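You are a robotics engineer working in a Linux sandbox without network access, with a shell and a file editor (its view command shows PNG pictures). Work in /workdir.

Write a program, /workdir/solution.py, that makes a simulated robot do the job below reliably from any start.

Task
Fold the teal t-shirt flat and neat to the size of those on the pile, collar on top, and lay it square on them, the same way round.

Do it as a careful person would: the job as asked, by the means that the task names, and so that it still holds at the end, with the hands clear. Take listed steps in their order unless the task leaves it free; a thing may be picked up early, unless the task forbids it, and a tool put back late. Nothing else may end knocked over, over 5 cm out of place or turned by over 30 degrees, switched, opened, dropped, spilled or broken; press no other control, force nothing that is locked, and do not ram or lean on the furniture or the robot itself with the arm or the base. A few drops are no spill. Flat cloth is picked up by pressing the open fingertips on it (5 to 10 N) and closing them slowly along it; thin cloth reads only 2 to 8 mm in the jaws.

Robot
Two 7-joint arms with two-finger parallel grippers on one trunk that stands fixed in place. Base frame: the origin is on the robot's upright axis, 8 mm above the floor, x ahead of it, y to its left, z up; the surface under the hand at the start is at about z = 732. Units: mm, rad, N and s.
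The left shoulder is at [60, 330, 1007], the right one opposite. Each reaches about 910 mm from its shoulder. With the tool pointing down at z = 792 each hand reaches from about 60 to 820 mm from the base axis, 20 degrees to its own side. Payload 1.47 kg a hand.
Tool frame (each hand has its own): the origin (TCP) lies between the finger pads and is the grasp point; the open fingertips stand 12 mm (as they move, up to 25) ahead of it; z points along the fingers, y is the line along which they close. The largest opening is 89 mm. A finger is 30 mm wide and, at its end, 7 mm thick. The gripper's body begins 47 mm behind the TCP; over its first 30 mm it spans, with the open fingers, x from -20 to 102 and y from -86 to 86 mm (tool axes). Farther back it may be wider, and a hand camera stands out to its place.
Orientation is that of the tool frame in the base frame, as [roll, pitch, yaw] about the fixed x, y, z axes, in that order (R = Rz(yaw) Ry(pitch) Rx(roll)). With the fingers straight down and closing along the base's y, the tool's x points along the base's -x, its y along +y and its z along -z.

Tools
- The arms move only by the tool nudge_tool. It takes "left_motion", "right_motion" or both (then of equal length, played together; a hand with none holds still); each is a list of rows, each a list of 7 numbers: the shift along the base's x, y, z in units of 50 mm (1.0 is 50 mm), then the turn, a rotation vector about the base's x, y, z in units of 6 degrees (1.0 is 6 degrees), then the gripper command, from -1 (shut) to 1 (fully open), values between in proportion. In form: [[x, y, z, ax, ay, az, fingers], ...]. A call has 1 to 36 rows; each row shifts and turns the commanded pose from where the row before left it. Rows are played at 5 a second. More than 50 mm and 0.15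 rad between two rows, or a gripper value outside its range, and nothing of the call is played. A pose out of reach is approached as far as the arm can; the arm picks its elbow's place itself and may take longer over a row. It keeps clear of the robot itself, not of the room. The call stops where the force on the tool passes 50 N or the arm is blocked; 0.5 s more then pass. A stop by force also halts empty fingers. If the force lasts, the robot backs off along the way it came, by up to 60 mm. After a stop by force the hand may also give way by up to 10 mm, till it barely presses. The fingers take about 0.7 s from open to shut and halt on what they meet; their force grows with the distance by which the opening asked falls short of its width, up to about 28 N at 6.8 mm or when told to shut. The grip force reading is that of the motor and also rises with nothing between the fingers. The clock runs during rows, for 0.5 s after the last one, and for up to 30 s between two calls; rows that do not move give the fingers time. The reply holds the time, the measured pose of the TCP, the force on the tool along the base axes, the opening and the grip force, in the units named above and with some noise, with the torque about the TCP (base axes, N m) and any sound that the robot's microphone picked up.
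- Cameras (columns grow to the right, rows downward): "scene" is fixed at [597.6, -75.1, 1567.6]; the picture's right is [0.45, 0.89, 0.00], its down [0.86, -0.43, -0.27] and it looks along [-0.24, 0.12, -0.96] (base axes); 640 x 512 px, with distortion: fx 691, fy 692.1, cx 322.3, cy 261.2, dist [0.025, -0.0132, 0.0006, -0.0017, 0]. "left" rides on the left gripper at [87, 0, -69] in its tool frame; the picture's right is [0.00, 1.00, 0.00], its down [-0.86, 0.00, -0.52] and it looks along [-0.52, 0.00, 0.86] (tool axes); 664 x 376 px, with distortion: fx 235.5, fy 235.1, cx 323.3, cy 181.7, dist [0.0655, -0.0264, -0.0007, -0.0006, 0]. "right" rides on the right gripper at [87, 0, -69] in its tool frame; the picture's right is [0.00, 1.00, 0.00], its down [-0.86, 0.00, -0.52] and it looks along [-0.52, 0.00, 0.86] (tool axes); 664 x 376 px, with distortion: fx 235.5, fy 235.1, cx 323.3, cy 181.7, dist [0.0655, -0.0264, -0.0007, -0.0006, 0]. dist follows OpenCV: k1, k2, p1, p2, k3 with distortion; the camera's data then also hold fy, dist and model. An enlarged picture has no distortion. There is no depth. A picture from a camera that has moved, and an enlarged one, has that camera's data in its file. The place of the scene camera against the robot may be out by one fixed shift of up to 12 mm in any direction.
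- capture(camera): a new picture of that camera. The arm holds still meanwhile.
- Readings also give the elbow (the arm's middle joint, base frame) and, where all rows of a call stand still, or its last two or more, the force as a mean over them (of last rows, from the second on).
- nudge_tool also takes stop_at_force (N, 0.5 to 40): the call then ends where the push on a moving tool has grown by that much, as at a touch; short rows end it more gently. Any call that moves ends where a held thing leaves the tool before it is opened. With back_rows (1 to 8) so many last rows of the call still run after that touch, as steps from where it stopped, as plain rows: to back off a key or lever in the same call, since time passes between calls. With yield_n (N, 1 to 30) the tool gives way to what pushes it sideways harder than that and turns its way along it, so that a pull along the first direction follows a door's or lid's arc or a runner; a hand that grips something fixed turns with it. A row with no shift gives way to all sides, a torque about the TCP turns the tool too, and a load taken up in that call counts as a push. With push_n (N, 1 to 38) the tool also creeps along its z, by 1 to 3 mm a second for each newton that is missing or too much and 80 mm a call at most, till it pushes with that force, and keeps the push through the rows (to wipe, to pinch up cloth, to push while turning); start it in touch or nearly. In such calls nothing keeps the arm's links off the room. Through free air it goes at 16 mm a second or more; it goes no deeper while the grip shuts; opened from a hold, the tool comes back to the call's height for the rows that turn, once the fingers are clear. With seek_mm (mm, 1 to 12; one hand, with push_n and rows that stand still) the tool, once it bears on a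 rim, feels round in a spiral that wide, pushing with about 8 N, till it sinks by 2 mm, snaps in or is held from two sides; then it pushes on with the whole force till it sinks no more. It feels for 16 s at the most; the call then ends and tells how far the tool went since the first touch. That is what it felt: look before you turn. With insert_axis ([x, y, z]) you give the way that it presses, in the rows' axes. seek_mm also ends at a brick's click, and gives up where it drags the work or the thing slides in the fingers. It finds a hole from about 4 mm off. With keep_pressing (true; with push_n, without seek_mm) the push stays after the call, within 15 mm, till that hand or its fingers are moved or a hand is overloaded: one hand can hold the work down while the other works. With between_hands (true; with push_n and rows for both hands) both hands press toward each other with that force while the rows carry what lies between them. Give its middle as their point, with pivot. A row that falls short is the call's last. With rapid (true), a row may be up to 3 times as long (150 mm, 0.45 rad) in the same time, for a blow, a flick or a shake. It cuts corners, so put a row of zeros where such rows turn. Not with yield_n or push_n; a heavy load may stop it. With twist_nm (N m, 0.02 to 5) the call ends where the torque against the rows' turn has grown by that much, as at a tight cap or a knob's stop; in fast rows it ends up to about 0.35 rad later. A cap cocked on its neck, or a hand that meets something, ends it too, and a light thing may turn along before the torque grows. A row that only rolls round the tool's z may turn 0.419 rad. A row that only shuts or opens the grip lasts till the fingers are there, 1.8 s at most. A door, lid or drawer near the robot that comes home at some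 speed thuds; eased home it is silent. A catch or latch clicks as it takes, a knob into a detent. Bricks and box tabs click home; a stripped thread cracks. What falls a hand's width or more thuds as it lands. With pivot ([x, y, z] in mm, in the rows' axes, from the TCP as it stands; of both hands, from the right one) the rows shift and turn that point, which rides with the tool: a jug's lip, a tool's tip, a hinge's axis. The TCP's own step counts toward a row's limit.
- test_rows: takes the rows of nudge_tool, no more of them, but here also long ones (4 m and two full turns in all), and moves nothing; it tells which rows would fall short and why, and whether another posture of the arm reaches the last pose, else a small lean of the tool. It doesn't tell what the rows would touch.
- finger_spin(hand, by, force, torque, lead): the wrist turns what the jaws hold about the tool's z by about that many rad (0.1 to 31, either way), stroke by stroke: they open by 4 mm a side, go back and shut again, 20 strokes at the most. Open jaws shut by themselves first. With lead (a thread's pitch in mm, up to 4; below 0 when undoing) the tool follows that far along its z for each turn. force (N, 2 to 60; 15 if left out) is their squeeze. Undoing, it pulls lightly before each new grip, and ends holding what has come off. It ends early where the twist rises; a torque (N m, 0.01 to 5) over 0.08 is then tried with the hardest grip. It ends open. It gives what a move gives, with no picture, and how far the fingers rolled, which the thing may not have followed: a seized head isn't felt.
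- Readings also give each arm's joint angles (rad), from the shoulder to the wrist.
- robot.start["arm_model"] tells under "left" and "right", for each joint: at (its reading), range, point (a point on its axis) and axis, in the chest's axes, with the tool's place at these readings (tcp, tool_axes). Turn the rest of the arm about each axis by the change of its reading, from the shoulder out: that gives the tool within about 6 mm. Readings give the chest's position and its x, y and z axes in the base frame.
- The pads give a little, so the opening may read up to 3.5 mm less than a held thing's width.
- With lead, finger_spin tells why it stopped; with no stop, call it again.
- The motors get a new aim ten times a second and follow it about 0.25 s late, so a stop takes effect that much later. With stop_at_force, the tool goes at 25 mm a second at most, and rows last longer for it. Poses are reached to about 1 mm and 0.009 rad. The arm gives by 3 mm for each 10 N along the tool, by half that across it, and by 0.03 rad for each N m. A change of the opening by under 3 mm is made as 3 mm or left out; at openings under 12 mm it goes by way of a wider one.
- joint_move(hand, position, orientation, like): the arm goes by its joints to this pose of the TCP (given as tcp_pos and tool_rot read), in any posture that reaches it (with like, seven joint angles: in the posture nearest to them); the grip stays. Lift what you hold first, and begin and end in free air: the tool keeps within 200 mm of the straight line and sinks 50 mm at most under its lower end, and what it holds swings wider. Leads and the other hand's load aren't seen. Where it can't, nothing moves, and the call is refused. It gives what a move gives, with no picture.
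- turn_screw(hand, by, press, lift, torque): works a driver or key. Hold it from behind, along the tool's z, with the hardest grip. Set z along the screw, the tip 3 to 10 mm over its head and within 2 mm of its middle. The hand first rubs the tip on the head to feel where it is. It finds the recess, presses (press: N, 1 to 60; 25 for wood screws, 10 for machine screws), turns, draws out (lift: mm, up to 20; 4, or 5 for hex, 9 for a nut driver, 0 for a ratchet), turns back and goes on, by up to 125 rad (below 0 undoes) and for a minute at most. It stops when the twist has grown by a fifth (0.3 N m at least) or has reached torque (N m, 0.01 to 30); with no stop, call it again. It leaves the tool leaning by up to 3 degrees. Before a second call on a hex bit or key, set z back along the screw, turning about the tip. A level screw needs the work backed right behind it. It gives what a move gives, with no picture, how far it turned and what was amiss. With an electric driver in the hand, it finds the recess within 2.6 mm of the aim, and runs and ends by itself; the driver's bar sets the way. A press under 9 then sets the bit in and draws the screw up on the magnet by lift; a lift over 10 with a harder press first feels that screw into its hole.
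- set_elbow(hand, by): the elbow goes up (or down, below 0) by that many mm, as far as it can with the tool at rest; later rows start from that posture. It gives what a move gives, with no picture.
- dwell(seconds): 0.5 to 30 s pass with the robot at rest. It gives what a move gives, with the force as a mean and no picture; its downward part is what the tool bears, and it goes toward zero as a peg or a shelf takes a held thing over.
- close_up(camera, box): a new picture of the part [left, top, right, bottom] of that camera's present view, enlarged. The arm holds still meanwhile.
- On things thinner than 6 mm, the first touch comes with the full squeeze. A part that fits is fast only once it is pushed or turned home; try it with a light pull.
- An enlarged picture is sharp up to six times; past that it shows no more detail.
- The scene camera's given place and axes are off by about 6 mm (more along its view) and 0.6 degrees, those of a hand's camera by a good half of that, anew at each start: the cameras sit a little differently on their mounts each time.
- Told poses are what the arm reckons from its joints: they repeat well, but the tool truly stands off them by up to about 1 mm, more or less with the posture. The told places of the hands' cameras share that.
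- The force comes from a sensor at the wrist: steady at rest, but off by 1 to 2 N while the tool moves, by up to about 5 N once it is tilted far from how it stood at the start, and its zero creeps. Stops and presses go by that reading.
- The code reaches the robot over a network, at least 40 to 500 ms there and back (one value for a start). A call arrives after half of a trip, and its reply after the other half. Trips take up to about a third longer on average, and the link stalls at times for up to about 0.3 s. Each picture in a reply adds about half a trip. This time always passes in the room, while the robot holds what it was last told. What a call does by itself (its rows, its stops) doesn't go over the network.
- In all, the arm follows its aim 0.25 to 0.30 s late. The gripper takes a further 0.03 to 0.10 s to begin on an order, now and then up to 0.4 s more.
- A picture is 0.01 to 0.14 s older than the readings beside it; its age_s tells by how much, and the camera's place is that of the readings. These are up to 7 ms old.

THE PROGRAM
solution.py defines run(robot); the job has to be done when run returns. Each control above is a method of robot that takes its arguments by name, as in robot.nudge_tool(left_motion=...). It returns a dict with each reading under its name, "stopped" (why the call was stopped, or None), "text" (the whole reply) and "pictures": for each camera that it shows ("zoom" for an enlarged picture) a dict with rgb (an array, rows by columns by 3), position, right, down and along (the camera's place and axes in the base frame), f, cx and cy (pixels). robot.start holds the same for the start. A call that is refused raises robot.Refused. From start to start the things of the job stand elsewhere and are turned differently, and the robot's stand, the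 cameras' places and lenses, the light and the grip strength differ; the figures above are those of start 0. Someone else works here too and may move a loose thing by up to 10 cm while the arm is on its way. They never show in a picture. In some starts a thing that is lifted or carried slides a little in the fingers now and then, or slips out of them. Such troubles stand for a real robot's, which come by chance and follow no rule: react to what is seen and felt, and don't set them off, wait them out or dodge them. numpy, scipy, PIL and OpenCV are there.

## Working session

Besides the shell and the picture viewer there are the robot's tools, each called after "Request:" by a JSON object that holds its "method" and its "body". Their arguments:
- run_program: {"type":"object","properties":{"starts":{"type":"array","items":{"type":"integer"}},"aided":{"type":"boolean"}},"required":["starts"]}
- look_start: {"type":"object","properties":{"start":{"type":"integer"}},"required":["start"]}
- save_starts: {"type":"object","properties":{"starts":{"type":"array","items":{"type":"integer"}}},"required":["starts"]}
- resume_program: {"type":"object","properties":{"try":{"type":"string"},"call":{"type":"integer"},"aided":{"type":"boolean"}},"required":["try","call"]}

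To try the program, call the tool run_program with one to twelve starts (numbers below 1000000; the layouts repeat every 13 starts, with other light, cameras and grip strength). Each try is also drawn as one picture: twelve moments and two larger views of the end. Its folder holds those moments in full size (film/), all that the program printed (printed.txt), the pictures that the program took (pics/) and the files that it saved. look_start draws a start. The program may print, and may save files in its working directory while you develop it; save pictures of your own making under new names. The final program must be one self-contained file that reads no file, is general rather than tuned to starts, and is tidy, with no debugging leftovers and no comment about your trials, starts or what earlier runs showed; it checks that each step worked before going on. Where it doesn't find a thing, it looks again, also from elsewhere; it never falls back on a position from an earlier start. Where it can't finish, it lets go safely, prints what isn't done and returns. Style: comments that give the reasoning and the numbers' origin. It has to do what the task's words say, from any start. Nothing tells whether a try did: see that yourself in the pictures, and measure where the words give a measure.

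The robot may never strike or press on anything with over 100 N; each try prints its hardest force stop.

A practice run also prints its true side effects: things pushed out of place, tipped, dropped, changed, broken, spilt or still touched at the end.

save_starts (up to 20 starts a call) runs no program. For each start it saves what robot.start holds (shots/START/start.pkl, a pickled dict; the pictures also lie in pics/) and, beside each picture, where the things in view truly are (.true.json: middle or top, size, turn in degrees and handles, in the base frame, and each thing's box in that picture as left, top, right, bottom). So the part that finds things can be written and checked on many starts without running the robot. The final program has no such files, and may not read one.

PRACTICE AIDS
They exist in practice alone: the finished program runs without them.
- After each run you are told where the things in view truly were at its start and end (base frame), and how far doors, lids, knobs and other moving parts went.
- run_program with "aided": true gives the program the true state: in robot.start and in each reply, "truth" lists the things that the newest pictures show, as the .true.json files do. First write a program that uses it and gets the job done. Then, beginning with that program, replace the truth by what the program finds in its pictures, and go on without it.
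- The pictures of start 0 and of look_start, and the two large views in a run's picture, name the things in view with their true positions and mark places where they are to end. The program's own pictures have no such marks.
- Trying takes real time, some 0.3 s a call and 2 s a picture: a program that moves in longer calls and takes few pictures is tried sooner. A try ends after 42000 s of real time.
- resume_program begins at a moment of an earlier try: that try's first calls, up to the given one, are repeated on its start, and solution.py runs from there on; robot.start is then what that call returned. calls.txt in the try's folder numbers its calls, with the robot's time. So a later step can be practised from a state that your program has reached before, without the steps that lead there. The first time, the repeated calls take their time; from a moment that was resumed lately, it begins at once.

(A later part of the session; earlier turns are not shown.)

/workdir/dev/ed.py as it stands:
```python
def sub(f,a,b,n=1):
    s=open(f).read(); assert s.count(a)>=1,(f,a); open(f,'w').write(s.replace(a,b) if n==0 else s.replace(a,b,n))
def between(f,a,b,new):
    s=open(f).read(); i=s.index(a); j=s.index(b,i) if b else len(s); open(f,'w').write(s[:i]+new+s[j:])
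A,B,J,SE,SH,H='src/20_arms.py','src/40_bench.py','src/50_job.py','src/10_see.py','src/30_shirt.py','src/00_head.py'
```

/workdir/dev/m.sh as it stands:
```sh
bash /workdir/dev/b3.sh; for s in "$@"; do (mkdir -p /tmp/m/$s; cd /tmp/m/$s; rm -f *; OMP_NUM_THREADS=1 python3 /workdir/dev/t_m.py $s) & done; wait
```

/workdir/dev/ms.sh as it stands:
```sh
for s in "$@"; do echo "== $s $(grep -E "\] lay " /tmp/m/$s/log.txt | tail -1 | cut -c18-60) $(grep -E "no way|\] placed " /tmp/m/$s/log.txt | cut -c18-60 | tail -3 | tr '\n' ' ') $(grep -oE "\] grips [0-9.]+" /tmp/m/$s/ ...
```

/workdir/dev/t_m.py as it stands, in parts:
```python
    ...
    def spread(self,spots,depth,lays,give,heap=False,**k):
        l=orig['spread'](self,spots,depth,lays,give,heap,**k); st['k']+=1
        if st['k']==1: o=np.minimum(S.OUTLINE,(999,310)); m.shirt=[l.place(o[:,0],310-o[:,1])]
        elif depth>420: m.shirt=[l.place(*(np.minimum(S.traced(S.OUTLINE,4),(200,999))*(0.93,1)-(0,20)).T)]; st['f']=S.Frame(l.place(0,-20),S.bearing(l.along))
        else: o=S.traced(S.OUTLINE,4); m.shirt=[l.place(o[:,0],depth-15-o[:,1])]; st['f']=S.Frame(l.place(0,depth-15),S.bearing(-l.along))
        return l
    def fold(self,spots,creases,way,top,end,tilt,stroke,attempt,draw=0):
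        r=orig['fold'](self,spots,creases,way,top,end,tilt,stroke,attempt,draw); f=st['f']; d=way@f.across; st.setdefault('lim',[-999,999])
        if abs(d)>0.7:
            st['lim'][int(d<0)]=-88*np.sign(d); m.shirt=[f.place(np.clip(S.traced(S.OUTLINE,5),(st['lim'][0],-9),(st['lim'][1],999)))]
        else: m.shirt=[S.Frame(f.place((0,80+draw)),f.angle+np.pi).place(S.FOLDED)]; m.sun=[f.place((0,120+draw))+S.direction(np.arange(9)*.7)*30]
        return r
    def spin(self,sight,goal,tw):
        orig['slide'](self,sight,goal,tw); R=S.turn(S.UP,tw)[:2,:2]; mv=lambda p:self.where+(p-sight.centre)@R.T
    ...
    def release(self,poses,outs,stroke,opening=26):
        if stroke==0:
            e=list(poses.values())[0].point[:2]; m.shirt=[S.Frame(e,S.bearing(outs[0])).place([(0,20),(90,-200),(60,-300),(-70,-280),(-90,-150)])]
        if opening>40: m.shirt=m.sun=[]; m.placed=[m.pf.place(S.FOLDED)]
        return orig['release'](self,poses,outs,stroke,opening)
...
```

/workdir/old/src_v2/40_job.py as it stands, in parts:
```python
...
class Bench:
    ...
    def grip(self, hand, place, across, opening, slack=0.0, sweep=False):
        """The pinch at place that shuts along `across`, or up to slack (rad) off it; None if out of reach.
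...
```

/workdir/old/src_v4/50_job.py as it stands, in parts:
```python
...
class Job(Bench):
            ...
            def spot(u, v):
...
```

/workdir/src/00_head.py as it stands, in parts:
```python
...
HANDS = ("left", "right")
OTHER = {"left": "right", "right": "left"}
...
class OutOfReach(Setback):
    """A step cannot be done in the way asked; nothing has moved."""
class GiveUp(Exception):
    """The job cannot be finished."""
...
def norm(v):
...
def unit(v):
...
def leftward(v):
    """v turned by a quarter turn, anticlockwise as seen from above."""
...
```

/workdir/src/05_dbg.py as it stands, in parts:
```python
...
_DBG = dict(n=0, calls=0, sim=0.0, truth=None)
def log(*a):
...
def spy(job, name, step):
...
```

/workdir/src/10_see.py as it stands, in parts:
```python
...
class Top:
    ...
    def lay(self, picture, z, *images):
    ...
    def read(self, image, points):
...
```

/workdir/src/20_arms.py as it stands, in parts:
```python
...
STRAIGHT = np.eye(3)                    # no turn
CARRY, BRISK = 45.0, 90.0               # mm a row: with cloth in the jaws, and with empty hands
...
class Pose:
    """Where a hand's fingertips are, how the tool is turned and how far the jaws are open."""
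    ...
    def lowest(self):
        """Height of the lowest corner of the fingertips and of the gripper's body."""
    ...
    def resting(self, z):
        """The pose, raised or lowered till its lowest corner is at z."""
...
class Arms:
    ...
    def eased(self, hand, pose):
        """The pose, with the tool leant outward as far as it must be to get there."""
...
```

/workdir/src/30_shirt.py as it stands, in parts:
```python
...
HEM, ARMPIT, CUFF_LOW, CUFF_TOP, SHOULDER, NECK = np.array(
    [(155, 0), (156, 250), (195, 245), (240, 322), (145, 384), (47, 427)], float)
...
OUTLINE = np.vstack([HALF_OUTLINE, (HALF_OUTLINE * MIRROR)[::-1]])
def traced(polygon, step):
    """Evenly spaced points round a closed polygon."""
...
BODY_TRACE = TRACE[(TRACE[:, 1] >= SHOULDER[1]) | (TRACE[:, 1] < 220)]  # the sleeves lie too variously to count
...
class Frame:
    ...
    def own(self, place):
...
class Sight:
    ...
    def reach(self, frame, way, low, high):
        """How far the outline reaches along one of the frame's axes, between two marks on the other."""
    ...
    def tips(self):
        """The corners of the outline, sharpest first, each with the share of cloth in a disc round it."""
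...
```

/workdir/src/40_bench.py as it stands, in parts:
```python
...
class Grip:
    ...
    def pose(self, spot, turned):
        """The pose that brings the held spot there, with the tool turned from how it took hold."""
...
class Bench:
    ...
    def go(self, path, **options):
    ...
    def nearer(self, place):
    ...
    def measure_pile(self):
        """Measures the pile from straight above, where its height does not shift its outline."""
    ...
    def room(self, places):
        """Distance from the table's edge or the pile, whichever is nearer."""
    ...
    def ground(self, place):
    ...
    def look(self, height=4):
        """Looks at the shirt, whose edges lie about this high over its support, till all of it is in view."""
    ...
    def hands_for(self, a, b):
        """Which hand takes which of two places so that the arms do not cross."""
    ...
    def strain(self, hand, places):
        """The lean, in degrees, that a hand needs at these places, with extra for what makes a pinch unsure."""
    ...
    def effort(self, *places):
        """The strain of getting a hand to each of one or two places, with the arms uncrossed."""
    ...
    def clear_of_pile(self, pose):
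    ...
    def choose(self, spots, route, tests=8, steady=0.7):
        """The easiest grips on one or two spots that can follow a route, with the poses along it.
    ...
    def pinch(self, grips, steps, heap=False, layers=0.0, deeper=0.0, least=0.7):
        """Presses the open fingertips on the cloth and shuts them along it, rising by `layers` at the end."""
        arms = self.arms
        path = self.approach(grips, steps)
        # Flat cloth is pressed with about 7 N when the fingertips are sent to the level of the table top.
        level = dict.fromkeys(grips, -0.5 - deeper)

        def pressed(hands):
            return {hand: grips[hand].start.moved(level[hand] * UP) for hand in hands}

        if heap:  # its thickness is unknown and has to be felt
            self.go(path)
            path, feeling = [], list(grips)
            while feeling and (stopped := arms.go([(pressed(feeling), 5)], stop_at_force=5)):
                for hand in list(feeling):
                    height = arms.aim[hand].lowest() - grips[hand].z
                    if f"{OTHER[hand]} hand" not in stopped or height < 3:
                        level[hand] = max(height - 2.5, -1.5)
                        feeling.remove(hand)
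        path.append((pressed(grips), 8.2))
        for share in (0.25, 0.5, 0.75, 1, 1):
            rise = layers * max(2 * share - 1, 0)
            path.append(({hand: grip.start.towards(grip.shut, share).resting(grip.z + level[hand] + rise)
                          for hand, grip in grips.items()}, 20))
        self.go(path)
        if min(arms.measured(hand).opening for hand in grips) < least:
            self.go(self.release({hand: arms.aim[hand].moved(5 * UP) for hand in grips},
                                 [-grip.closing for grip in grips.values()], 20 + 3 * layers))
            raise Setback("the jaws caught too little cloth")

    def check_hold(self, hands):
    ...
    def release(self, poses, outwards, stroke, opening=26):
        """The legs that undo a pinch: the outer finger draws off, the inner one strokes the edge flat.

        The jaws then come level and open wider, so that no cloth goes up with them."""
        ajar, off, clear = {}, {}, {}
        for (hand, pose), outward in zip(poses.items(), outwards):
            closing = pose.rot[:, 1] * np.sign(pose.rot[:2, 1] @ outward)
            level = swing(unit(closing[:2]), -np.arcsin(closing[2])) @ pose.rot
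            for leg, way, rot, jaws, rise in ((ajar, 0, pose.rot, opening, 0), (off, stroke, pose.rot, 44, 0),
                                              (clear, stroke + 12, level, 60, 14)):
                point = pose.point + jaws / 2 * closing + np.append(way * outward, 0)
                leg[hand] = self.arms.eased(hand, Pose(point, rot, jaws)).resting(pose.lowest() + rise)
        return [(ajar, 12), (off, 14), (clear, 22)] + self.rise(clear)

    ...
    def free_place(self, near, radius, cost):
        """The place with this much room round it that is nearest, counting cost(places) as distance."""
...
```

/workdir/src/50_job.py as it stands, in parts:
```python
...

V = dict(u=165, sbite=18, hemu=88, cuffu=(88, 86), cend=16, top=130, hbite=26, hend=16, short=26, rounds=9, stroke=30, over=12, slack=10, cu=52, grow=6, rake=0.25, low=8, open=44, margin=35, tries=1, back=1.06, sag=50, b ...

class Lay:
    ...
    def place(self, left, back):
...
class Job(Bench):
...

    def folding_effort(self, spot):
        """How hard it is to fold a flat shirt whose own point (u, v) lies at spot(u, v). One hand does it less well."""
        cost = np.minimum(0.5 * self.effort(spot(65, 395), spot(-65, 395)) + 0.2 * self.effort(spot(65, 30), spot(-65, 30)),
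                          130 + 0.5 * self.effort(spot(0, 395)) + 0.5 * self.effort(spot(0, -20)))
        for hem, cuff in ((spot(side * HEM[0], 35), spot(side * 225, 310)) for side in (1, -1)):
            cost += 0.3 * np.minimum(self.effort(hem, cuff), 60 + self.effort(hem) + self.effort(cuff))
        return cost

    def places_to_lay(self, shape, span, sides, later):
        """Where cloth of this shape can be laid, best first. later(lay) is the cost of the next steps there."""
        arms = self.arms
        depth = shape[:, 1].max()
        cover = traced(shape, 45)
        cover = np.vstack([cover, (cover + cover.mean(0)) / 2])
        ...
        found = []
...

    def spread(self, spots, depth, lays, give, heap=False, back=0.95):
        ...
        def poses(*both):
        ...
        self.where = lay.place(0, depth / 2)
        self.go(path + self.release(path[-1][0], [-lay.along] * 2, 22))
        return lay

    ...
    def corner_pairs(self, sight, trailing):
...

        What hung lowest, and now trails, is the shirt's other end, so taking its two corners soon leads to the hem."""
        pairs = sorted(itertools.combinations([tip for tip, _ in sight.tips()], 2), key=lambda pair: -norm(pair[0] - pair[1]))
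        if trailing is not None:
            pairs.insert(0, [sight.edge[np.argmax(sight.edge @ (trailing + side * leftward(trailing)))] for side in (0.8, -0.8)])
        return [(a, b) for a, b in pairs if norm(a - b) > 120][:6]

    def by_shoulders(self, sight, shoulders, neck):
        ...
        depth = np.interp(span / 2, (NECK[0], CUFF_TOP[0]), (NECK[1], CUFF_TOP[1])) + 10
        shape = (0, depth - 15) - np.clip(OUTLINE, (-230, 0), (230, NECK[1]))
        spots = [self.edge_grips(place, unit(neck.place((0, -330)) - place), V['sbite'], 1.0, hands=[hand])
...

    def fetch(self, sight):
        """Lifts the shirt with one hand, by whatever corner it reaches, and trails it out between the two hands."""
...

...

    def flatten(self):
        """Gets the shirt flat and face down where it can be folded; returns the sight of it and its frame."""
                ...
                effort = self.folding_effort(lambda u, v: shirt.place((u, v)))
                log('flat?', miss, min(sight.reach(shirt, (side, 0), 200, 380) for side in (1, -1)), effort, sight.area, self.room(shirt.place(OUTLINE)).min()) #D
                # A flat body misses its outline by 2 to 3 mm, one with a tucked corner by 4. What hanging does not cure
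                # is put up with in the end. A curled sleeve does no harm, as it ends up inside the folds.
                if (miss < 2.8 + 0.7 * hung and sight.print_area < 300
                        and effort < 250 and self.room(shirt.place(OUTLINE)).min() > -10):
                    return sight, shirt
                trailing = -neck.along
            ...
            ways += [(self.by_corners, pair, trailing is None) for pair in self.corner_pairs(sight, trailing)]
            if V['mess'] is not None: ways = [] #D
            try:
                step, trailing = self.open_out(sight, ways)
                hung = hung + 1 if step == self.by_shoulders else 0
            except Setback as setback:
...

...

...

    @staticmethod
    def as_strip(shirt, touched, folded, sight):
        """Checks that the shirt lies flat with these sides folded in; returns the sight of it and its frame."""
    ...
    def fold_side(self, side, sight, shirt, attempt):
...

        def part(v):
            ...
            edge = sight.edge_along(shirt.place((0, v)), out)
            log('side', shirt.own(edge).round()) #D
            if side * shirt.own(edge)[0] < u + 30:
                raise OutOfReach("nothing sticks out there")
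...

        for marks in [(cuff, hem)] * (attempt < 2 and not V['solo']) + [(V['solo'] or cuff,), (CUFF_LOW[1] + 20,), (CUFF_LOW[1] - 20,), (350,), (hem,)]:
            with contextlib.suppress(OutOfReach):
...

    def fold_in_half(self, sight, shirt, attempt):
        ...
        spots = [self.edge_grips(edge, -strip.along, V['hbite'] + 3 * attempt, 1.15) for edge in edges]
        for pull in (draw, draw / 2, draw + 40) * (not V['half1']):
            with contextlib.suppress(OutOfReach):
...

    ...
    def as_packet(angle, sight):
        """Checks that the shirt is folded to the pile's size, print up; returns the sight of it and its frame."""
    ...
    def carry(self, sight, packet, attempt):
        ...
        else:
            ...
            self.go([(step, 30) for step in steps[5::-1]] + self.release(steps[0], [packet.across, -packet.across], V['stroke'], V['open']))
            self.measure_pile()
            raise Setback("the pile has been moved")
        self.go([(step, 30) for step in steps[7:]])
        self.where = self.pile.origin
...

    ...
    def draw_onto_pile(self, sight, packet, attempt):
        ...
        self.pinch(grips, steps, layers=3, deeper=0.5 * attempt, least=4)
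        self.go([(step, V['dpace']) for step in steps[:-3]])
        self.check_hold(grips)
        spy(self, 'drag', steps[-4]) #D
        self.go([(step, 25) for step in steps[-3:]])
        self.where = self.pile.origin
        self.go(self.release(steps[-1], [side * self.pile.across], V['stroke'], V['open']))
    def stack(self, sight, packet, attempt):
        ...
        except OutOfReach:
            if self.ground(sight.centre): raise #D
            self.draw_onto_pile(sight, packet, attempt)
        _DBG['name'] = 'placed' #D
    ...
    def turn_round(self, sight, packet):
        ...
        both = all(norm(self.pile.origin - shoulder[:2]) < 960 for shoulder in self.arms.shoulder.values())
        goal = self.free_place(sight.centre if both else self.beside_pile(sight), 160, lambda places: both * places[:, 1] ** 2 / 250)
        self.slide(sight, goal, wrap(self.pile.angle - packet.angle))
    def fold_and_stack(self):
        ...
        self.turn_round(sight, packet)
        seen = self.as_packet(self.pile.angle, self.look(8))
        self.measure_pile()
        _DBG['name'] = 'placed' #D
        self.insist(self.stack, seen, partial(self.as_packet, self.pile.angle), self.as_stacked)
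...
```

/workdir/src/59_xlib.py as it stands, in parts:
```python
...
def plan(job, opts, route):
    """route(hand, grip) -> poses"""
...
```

```bash
cd /workdir && python3 - <<'E'
import sys; sys.path.insert(0,'dev')
from ed import *
sub(B,"level = dict.fromkeys(grips, -0.5 - deeper)","level = dict.fromkeys(grips, (-0.5 if layers else -1.2) - deeper)")
sub(B,"""                point = pose.point + jaws / 2 * closing + np.append(way * outward, 0)
                leg[hand] = self.arms.eased(hand, Pose(point, rot, jaws)).resting(pose.lowest() + rise)
""","""                for share in np.linspace(1, 0, 11):  # beside the pile the stroke is cut short
                    point = pose.point + share * (jaws / 2 * closing + np.append(way * outward, 0))
                    leg[hand] = self.arms.eased(hand, Pose(point, rot, jaws)).resting(pose.lowest() + rise)
                    if pose.lowest() > self.z + self.pile_height or self.clear_of_pile(leg[hand]):
                        break
""")
between(J,"    def folding_effort","    def places_to_lay",'''    def folding_effort(self, spot):
        """How hard it is to fold a flat shirt whose own point (u, v) lies at spot(u, v)."""
        cost = 0.5 * self.effort(spot(65, 400), spot(-65, 400)) + 0.2 * self.effort(spot(65, 30), spot(-65, 30))
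        for hem, cuff in ((spot(side * HEM[0], 35), spot(side * 225, 310)) for side in (1, -1)):
            cost += 0.3 * np.minimum(self.effort(hem, cuff), 150 + self.effort(hem) + self.effort(cuff))
            cost += 3 * np.maximum(60 - self.plan.read(self.off_pile, cuff), 0) + np.maximum(30 - self.plan.read(self.on_table, cuff), 0)
        return cost

''')
sub(J,"np.clip(OUTLINE, (-230, 0), (230, NECK[1]))","np.clip(OUTLINE, (-HEM[0], 0), (HEM[0], NECK[1]))")
between(J,"        pairs = sorted(itertools.combinations","        return [(a, b) for a, b in pairs",'''        way = np.zeros(2) if trailing is None else trailing
        pairs = sorted(itertools.combinations([tip for tip, _ in sight.tips()], 2),
                       key=lambda pair: -norm(pair[0] - pair[1]) - sum(pair) @ way)
        if trailing is not None:
            pairs.insert(0, [sight.edge[np.argmax(sight.edge @ (way + side * leftward(way)))] for side in (0.8, -0.8)])
''')
between(J,"    def fetch(self","    def flatten",'''    def drag(self, sight, corner, stages):
        """Takes the shirt with one hand by a corner, carries that through (place, height) stages and lets it go."""
        inward = sight.inward(corner)
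        grips, steps = self.choose(
            [self.grips(corner + 22 * inward, leftward(inward), 50, 1.35, sweep=False)],
            lambda _, grip: [(place, height, STRAIGHT) for place, height in [(grip.place, 30)] + stages])
        self.pinch(grips, steps, heap=True)
        self.where = (stages[-2][0] + stages[-1][0]) / 2 if len(stages) > 2 else sight.centre
        self.go([(step, CARRY) for step in steps] + self.release(steps[-1], [-inward], 0))

    def bring(self, sight, pair, _):
        """Drags the one of two corners that its hand hardly gets to into that hand's reach."""
        hand, corner = max(zip(HANDS, pair), key=lambda option: self.strain(*option))
        goal = self.free_place(corner, 45, lambda places: 6 * self.strain(hand, places))
        log('bring', hand, corner, goal) #D
        if self.strain(hand, corner) < 30 or not 30 < norm(goal - corner) < 260:
            raise OutOfReach("dragging a corner would not help")
        self.drag(sight, corner, [(goal, 30), (goal, 8)])

    def fetch(self, sight):
        """Lifts the shirt with one hand, by whatever corner it reaches, and trails it out between the two hands."""
        far = OTHER[self.nearer(sight.centre)] if len(self.hands) == 2 else self.hands[0]
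        start = self.free_place(sight.centre, 90, lambda places: 3 * self.strain(far, places)
                                + np.abs(norm(places - self.arms.shoulder[far][:2]) - 550) * 2)
        end = self.free_place(sight.centre, 130, lambda places: 5 * np.abs(norm(places - start) - 260)
                              + 3 * self.effort(*[places, 0 * places + start][:len(self.hands)]))
        log('fetch', start, end) #D
        for corner in sorted((tip for tip, _ in sight.tips()), key=self.effort) + [sight.edge[0]]:
            if V['mess'] is not None: corner = sight.centre + V['mess']; V['mess'] = None; end = start #D
            with contextlib.suppress(OutOfReach):
                return self.drag(sight, corner, [(sight.centre, 520), (start, 520), (start, 400), (end, 30)])
        raise GiveUp("the hands cannot get to the shirt")

    def open_out(self, sight, ways):
        """Spreads the shirt in the first of these ways that is in reach; returns that way and where the shirt trails."""
        for step, pair, more in ways:
            _DBG['name'] = step.__name__.replace('by_', ''); log('by', _DBG['name']) #D
            with contextlib.suppress(OutOfReach):
                return step, step(sight, pair if self.hands_for(*pair) == HANDS else pair[::-1], more)
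        _DBG['name'] = 'fetch'; log('by fetch') #D
        return self.fetch, self.fetch(sight)

''')
sub(J,"        self.drag(sight, corner, [(goal, 30), (goal, 8)])\n","        self.drag(sight, corner, [(goal, 30), (goal, 8)])\n        return trailing\n"); sub(J,"def bring(self, sight, pair, _)","def bring(self, sight, pair, trailing)")
sub(J,"[-lay.along] * 2, 22))\n        return lay","[-lay.along] * 2, 22))\n        return lay.along")
between(J,"                if (miss < 2.8 + 0.7","                    return sight, shirt",'''                if (hung and miss < 2.8 + 0.7 * hung and sight.print_area < 300
                        and effort < 450 and self.room(shirt.place(BODY_TRACE)).min() > -15):
''')
sub(J,"self.room(shirt.place(OUTLINE)).min()) #D","self.room(shirt.place(BODY_TRACE)).min()) #D")
sub(J,"            if V['mess'] is not None: ways = [] #D\n","            if ways and trailing is not None:\n                ways.insert(1, (self.bring, ways[0][1], trailing))\n            if V['mess'] is not None: ways = [] #D\n")
sub(J,"hung = hung + 1 if step == self.by_shoulders else 0","hung = {self.by_shoulders: hung + 1, self.bring: hung}.get(step, 0)")
sub(J,"""            log('side', shirt.own(edge).round()) #D
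""","""            edge = edge - max(12 - self.plan.read(self.on_table, edge), 0) * out  # what overhangs cannot be pinched
            log('side', shirt.own(edge).round()) #D
""")
sub(J,"[(V['solo'] or cuff,), (CUFF_LOW[1] + 20,), (CUFF_LOW[1] - 20,), (350,), (hem,)]","[(cuff,), (CUFF_LOW[1] + 25,), (hem,)]")
sub(J,"(attempt < 2 and not V['solo'])","(attempt < 3)")
between(J,"        for pull in (draw, draw / 2","    @staticmethod\n    def as_packet",'''        for pull in (draw, draw / 2, draw + 40, 0):
            with contextlib.suppress(OutOfReach):
                return self.fold(spots, [crease] * 2, -strip.along, V['top'], [V['hend']] * 2, 0, 28, attempt, pull)
        raise OutOfReach("the hands cannot fold the shirt in half where it lies")

''')
sub(J,"""        self.go([(step, V['dpace']) for step in steps[:-3]])
        self.check_hold(grips)
        spy(self, 'drag', steps[-4]) #D
        self.go([(step, 25) for step in steps[-3:]])
""","""        self.go([(step, V['dpace']) for step in steps])
""")
sub(J,"            if self.ground(sight.centre): raise #D\n","")
sub(J,"drag=((215, 40), (155, 45), (105, 65), (50, 80), (24, 55), (7, 25), (0, 8))","drag=((215, 40), (150, 45), (100, 55), (45, 58), (10, 38), (-8, 18), (-8, 8))")
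sub(J,"lambda places: both * places[:, 1] ** 2 / 250)","lambda places: both * norm(places - (540, -30)) ** 2 / 100)")
sub(J,"""        seen = self.as_packet(self.pile.angle, self.look(8))
        self.measure_pile()
""","""        self.measure_pile()
        seen = self.as_packet(self.pile.angle, self.look(8))
""")
sub('dev/t_m.py',"l=orig['spread'](self,spots,depth,lays,give,heap,**k);","r=orig['spread'](self,spots,depth,lays,give,heap,**k); l=[x for x in lays if x.along is r][0];")
sub('dev/t_m.py',"        return l\n","        return r\n")
sub('dev/t_m.py',"        if stroke==0:\n","        if stroke==0 and S._DBG['name']=='bring':\n            e=list(poses.values())[0].point[:2]; q=S.traced(m.shirt[0],5); d=e-q[np.argmin(S.norm(q-e))]; m.shirt=[q+d+S.unit(d)*20]\n        elif stroke==0:\n")
E
bash dev/m.sh 0 3 8 10 23 12 22 2>&1 | tail -4; bash dev/ms.sh 0 3 8 10 23 12 22;  grep -E "\] (lay|fetch|flat|bring|side|half|no way)" /tmp/m/23/log.txt | uniq | cut -c18-150 | uniq | head -30
```

```text
1642 solution.py
== 0  lay [732, 44] 80.0 [-0.98  0.17] 294.17 ] placed [-96, -118] [96, 114] 0.95  0.8 1.38 1.06 1.14 1.11 2.84 0.78 
== 3  lay [616, -1] 90.0 [-1.  0.] 294.19  placed [-96, -119] [96, 114] 0.95  0.5 0.79 0.64 0.62 0.62 1.11 1.01 
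== 8  lay [787, 137] 90.0 [-1.  0.] 294.19  placed [-96, -118] [96, 113] 0.96  1.49 1.98 1.9 1.43 1.49 4.31 1.63 
== 10  lay [792, -28] 80.0 [-0.98  0.17] 293.27  no way [24, 48] 0 0  no way [24, 48] 0 0  placed [-96, -119] [96, 113] 0.96  1.32 1.59 1.61 1.34 1.64 3.93 0.31 
== 23  lay [780, -216] 130.0 [-0.77 -0.64] 294.94  no way [24, 24] 0 0  no way [24, 24] 0 0  placed [-96, -119] [97, 113] 0.95  0.78 2.23 2.97 3.44 1.59 2.27 3.21 0.3 
== 12  lay [749, 33] 90.0 [-1.  0.] 294.17  placed [-96, -119] [96, 113] 0.96  0.77 1.36 1.12 1.27 1.11 3.12 1.03 
== 22  lay [791, 25] 90.0 [-1.  0.] 296.06  placed [-96, -118] [96, 113] 0.96  2.37 1.65 1.49 1.52 1.35 3.85 1.68 
 lays [(84, 119, 1), (117, 130, -1), (126, 140, -1), (129, 110, 1), (147, 130, 1)]
 fetch [575, -271] [695, -501]
 lays [(84, 119, 1), (117, 130, -1), (126, 140, -1), (129, 110, 1), (147, 130, 1)]
 lay [825, -276] 120.0 [-0.87 -0.5 ] 293.52
 lays [(174, 119, -1), (189, 130, -1), (225, 110, -1), (249, 140, -1), (469, 150, -1)]
 lay [495, -471] 120.0 [0.87 0.5 ] 266.5
 flat? 5.19 187.33 744.32 131116.0 -17.5
 lays [(293, 130, 1), (381, 140, 1), (457, 119, 1), (668, 150, 1), (856, 110, 1)]
 lay [780, -216] 130.0 [-0.77 -0.64] 294.94
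 flat? 0.99 237.37 186.02 142944.0 22.48
 side [233, 307]
 side [158, 45]
 no way [7, 24] 0 0
 side [233, 307]
 side [-168, 308]
 side [-155, 45]
 half 423.93 0 [array([ 69., 418.]), array([-69., 417.])]
 no way [24, 24] 0 0
```

```bash
cd /workdir && bash dev/b3.sh && wc -l src/*.py solution.py && ls && ls dev && cat dev/b3.sh && cat dev/S.sh
```

```text
1642 solution.py
    75 src/00_head.py
    57 src/05_dbg.py
   145 src/10_see.py
   258 src/20_arms.py
   166 src/30_shirt.py
   474 src/40_bench.py
   467 src/50_job.py
    68 src/59_xlib.py
     9 src/60_x.py
    12 src/70_resume.py
    31 src/80_x.py
  1642 solution.py
  3404 total
__pycache__
dev
old
pics
runs
shots
solution.py
src
start0
view
L.sh
S.sh
b2.sh
b3.sh
base.py
build.sh
bx.sh
ed.py
geo.py
last.sh
lay.py
lib.py
m.sh
mock.py
mont.py
ms.sh
pinch.py
resume.py
sheet.py
t_col.py
t_col2.py
t_col3.py
t_f.py
t_m.py
t_neck.py
t_pm.py
t_rec.py
t_table.py
t_x.py
tp.py
tz.py
variants.py
z.py
cd /workdir; dev/build.sh 00_head.py 05_dbg.py 10_see.py 20_arms.py 30_shirt.py 40_bench.py 50_job.py
for d in $(ls -d /workdir/runs/$1_* | sort -V); do echo -n "== ${d##*start}: "; grep -E "\] (lay |fetch|flat\?|setback|restart|size|placed|look (sh|co))" $d/log.txt | sed -E 's/^\[[^]]*\] //; /^lay /d; s/look corners ([0-9]+)...\..*/C\1/; s/look shoulders.*/S/; s/^fetch.*/F/; s/([0-9]{2,})\.[0-9]+/\1/g; s/setback (the )?/!/; s/^(!.{22}).*/\1/; s/^(restart.{30}).*/\1/; s/, /,/g; s/flat\? ([0-9.]+) [0-9]+ ([0-9.]+).*/(\1,\2)/; s/size (\[[^]]*\]) [0-9.]+ [0-9.]+/\1/' | uniq | tr '\n' ' ' | cut -c1-${2:-500}; done
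```

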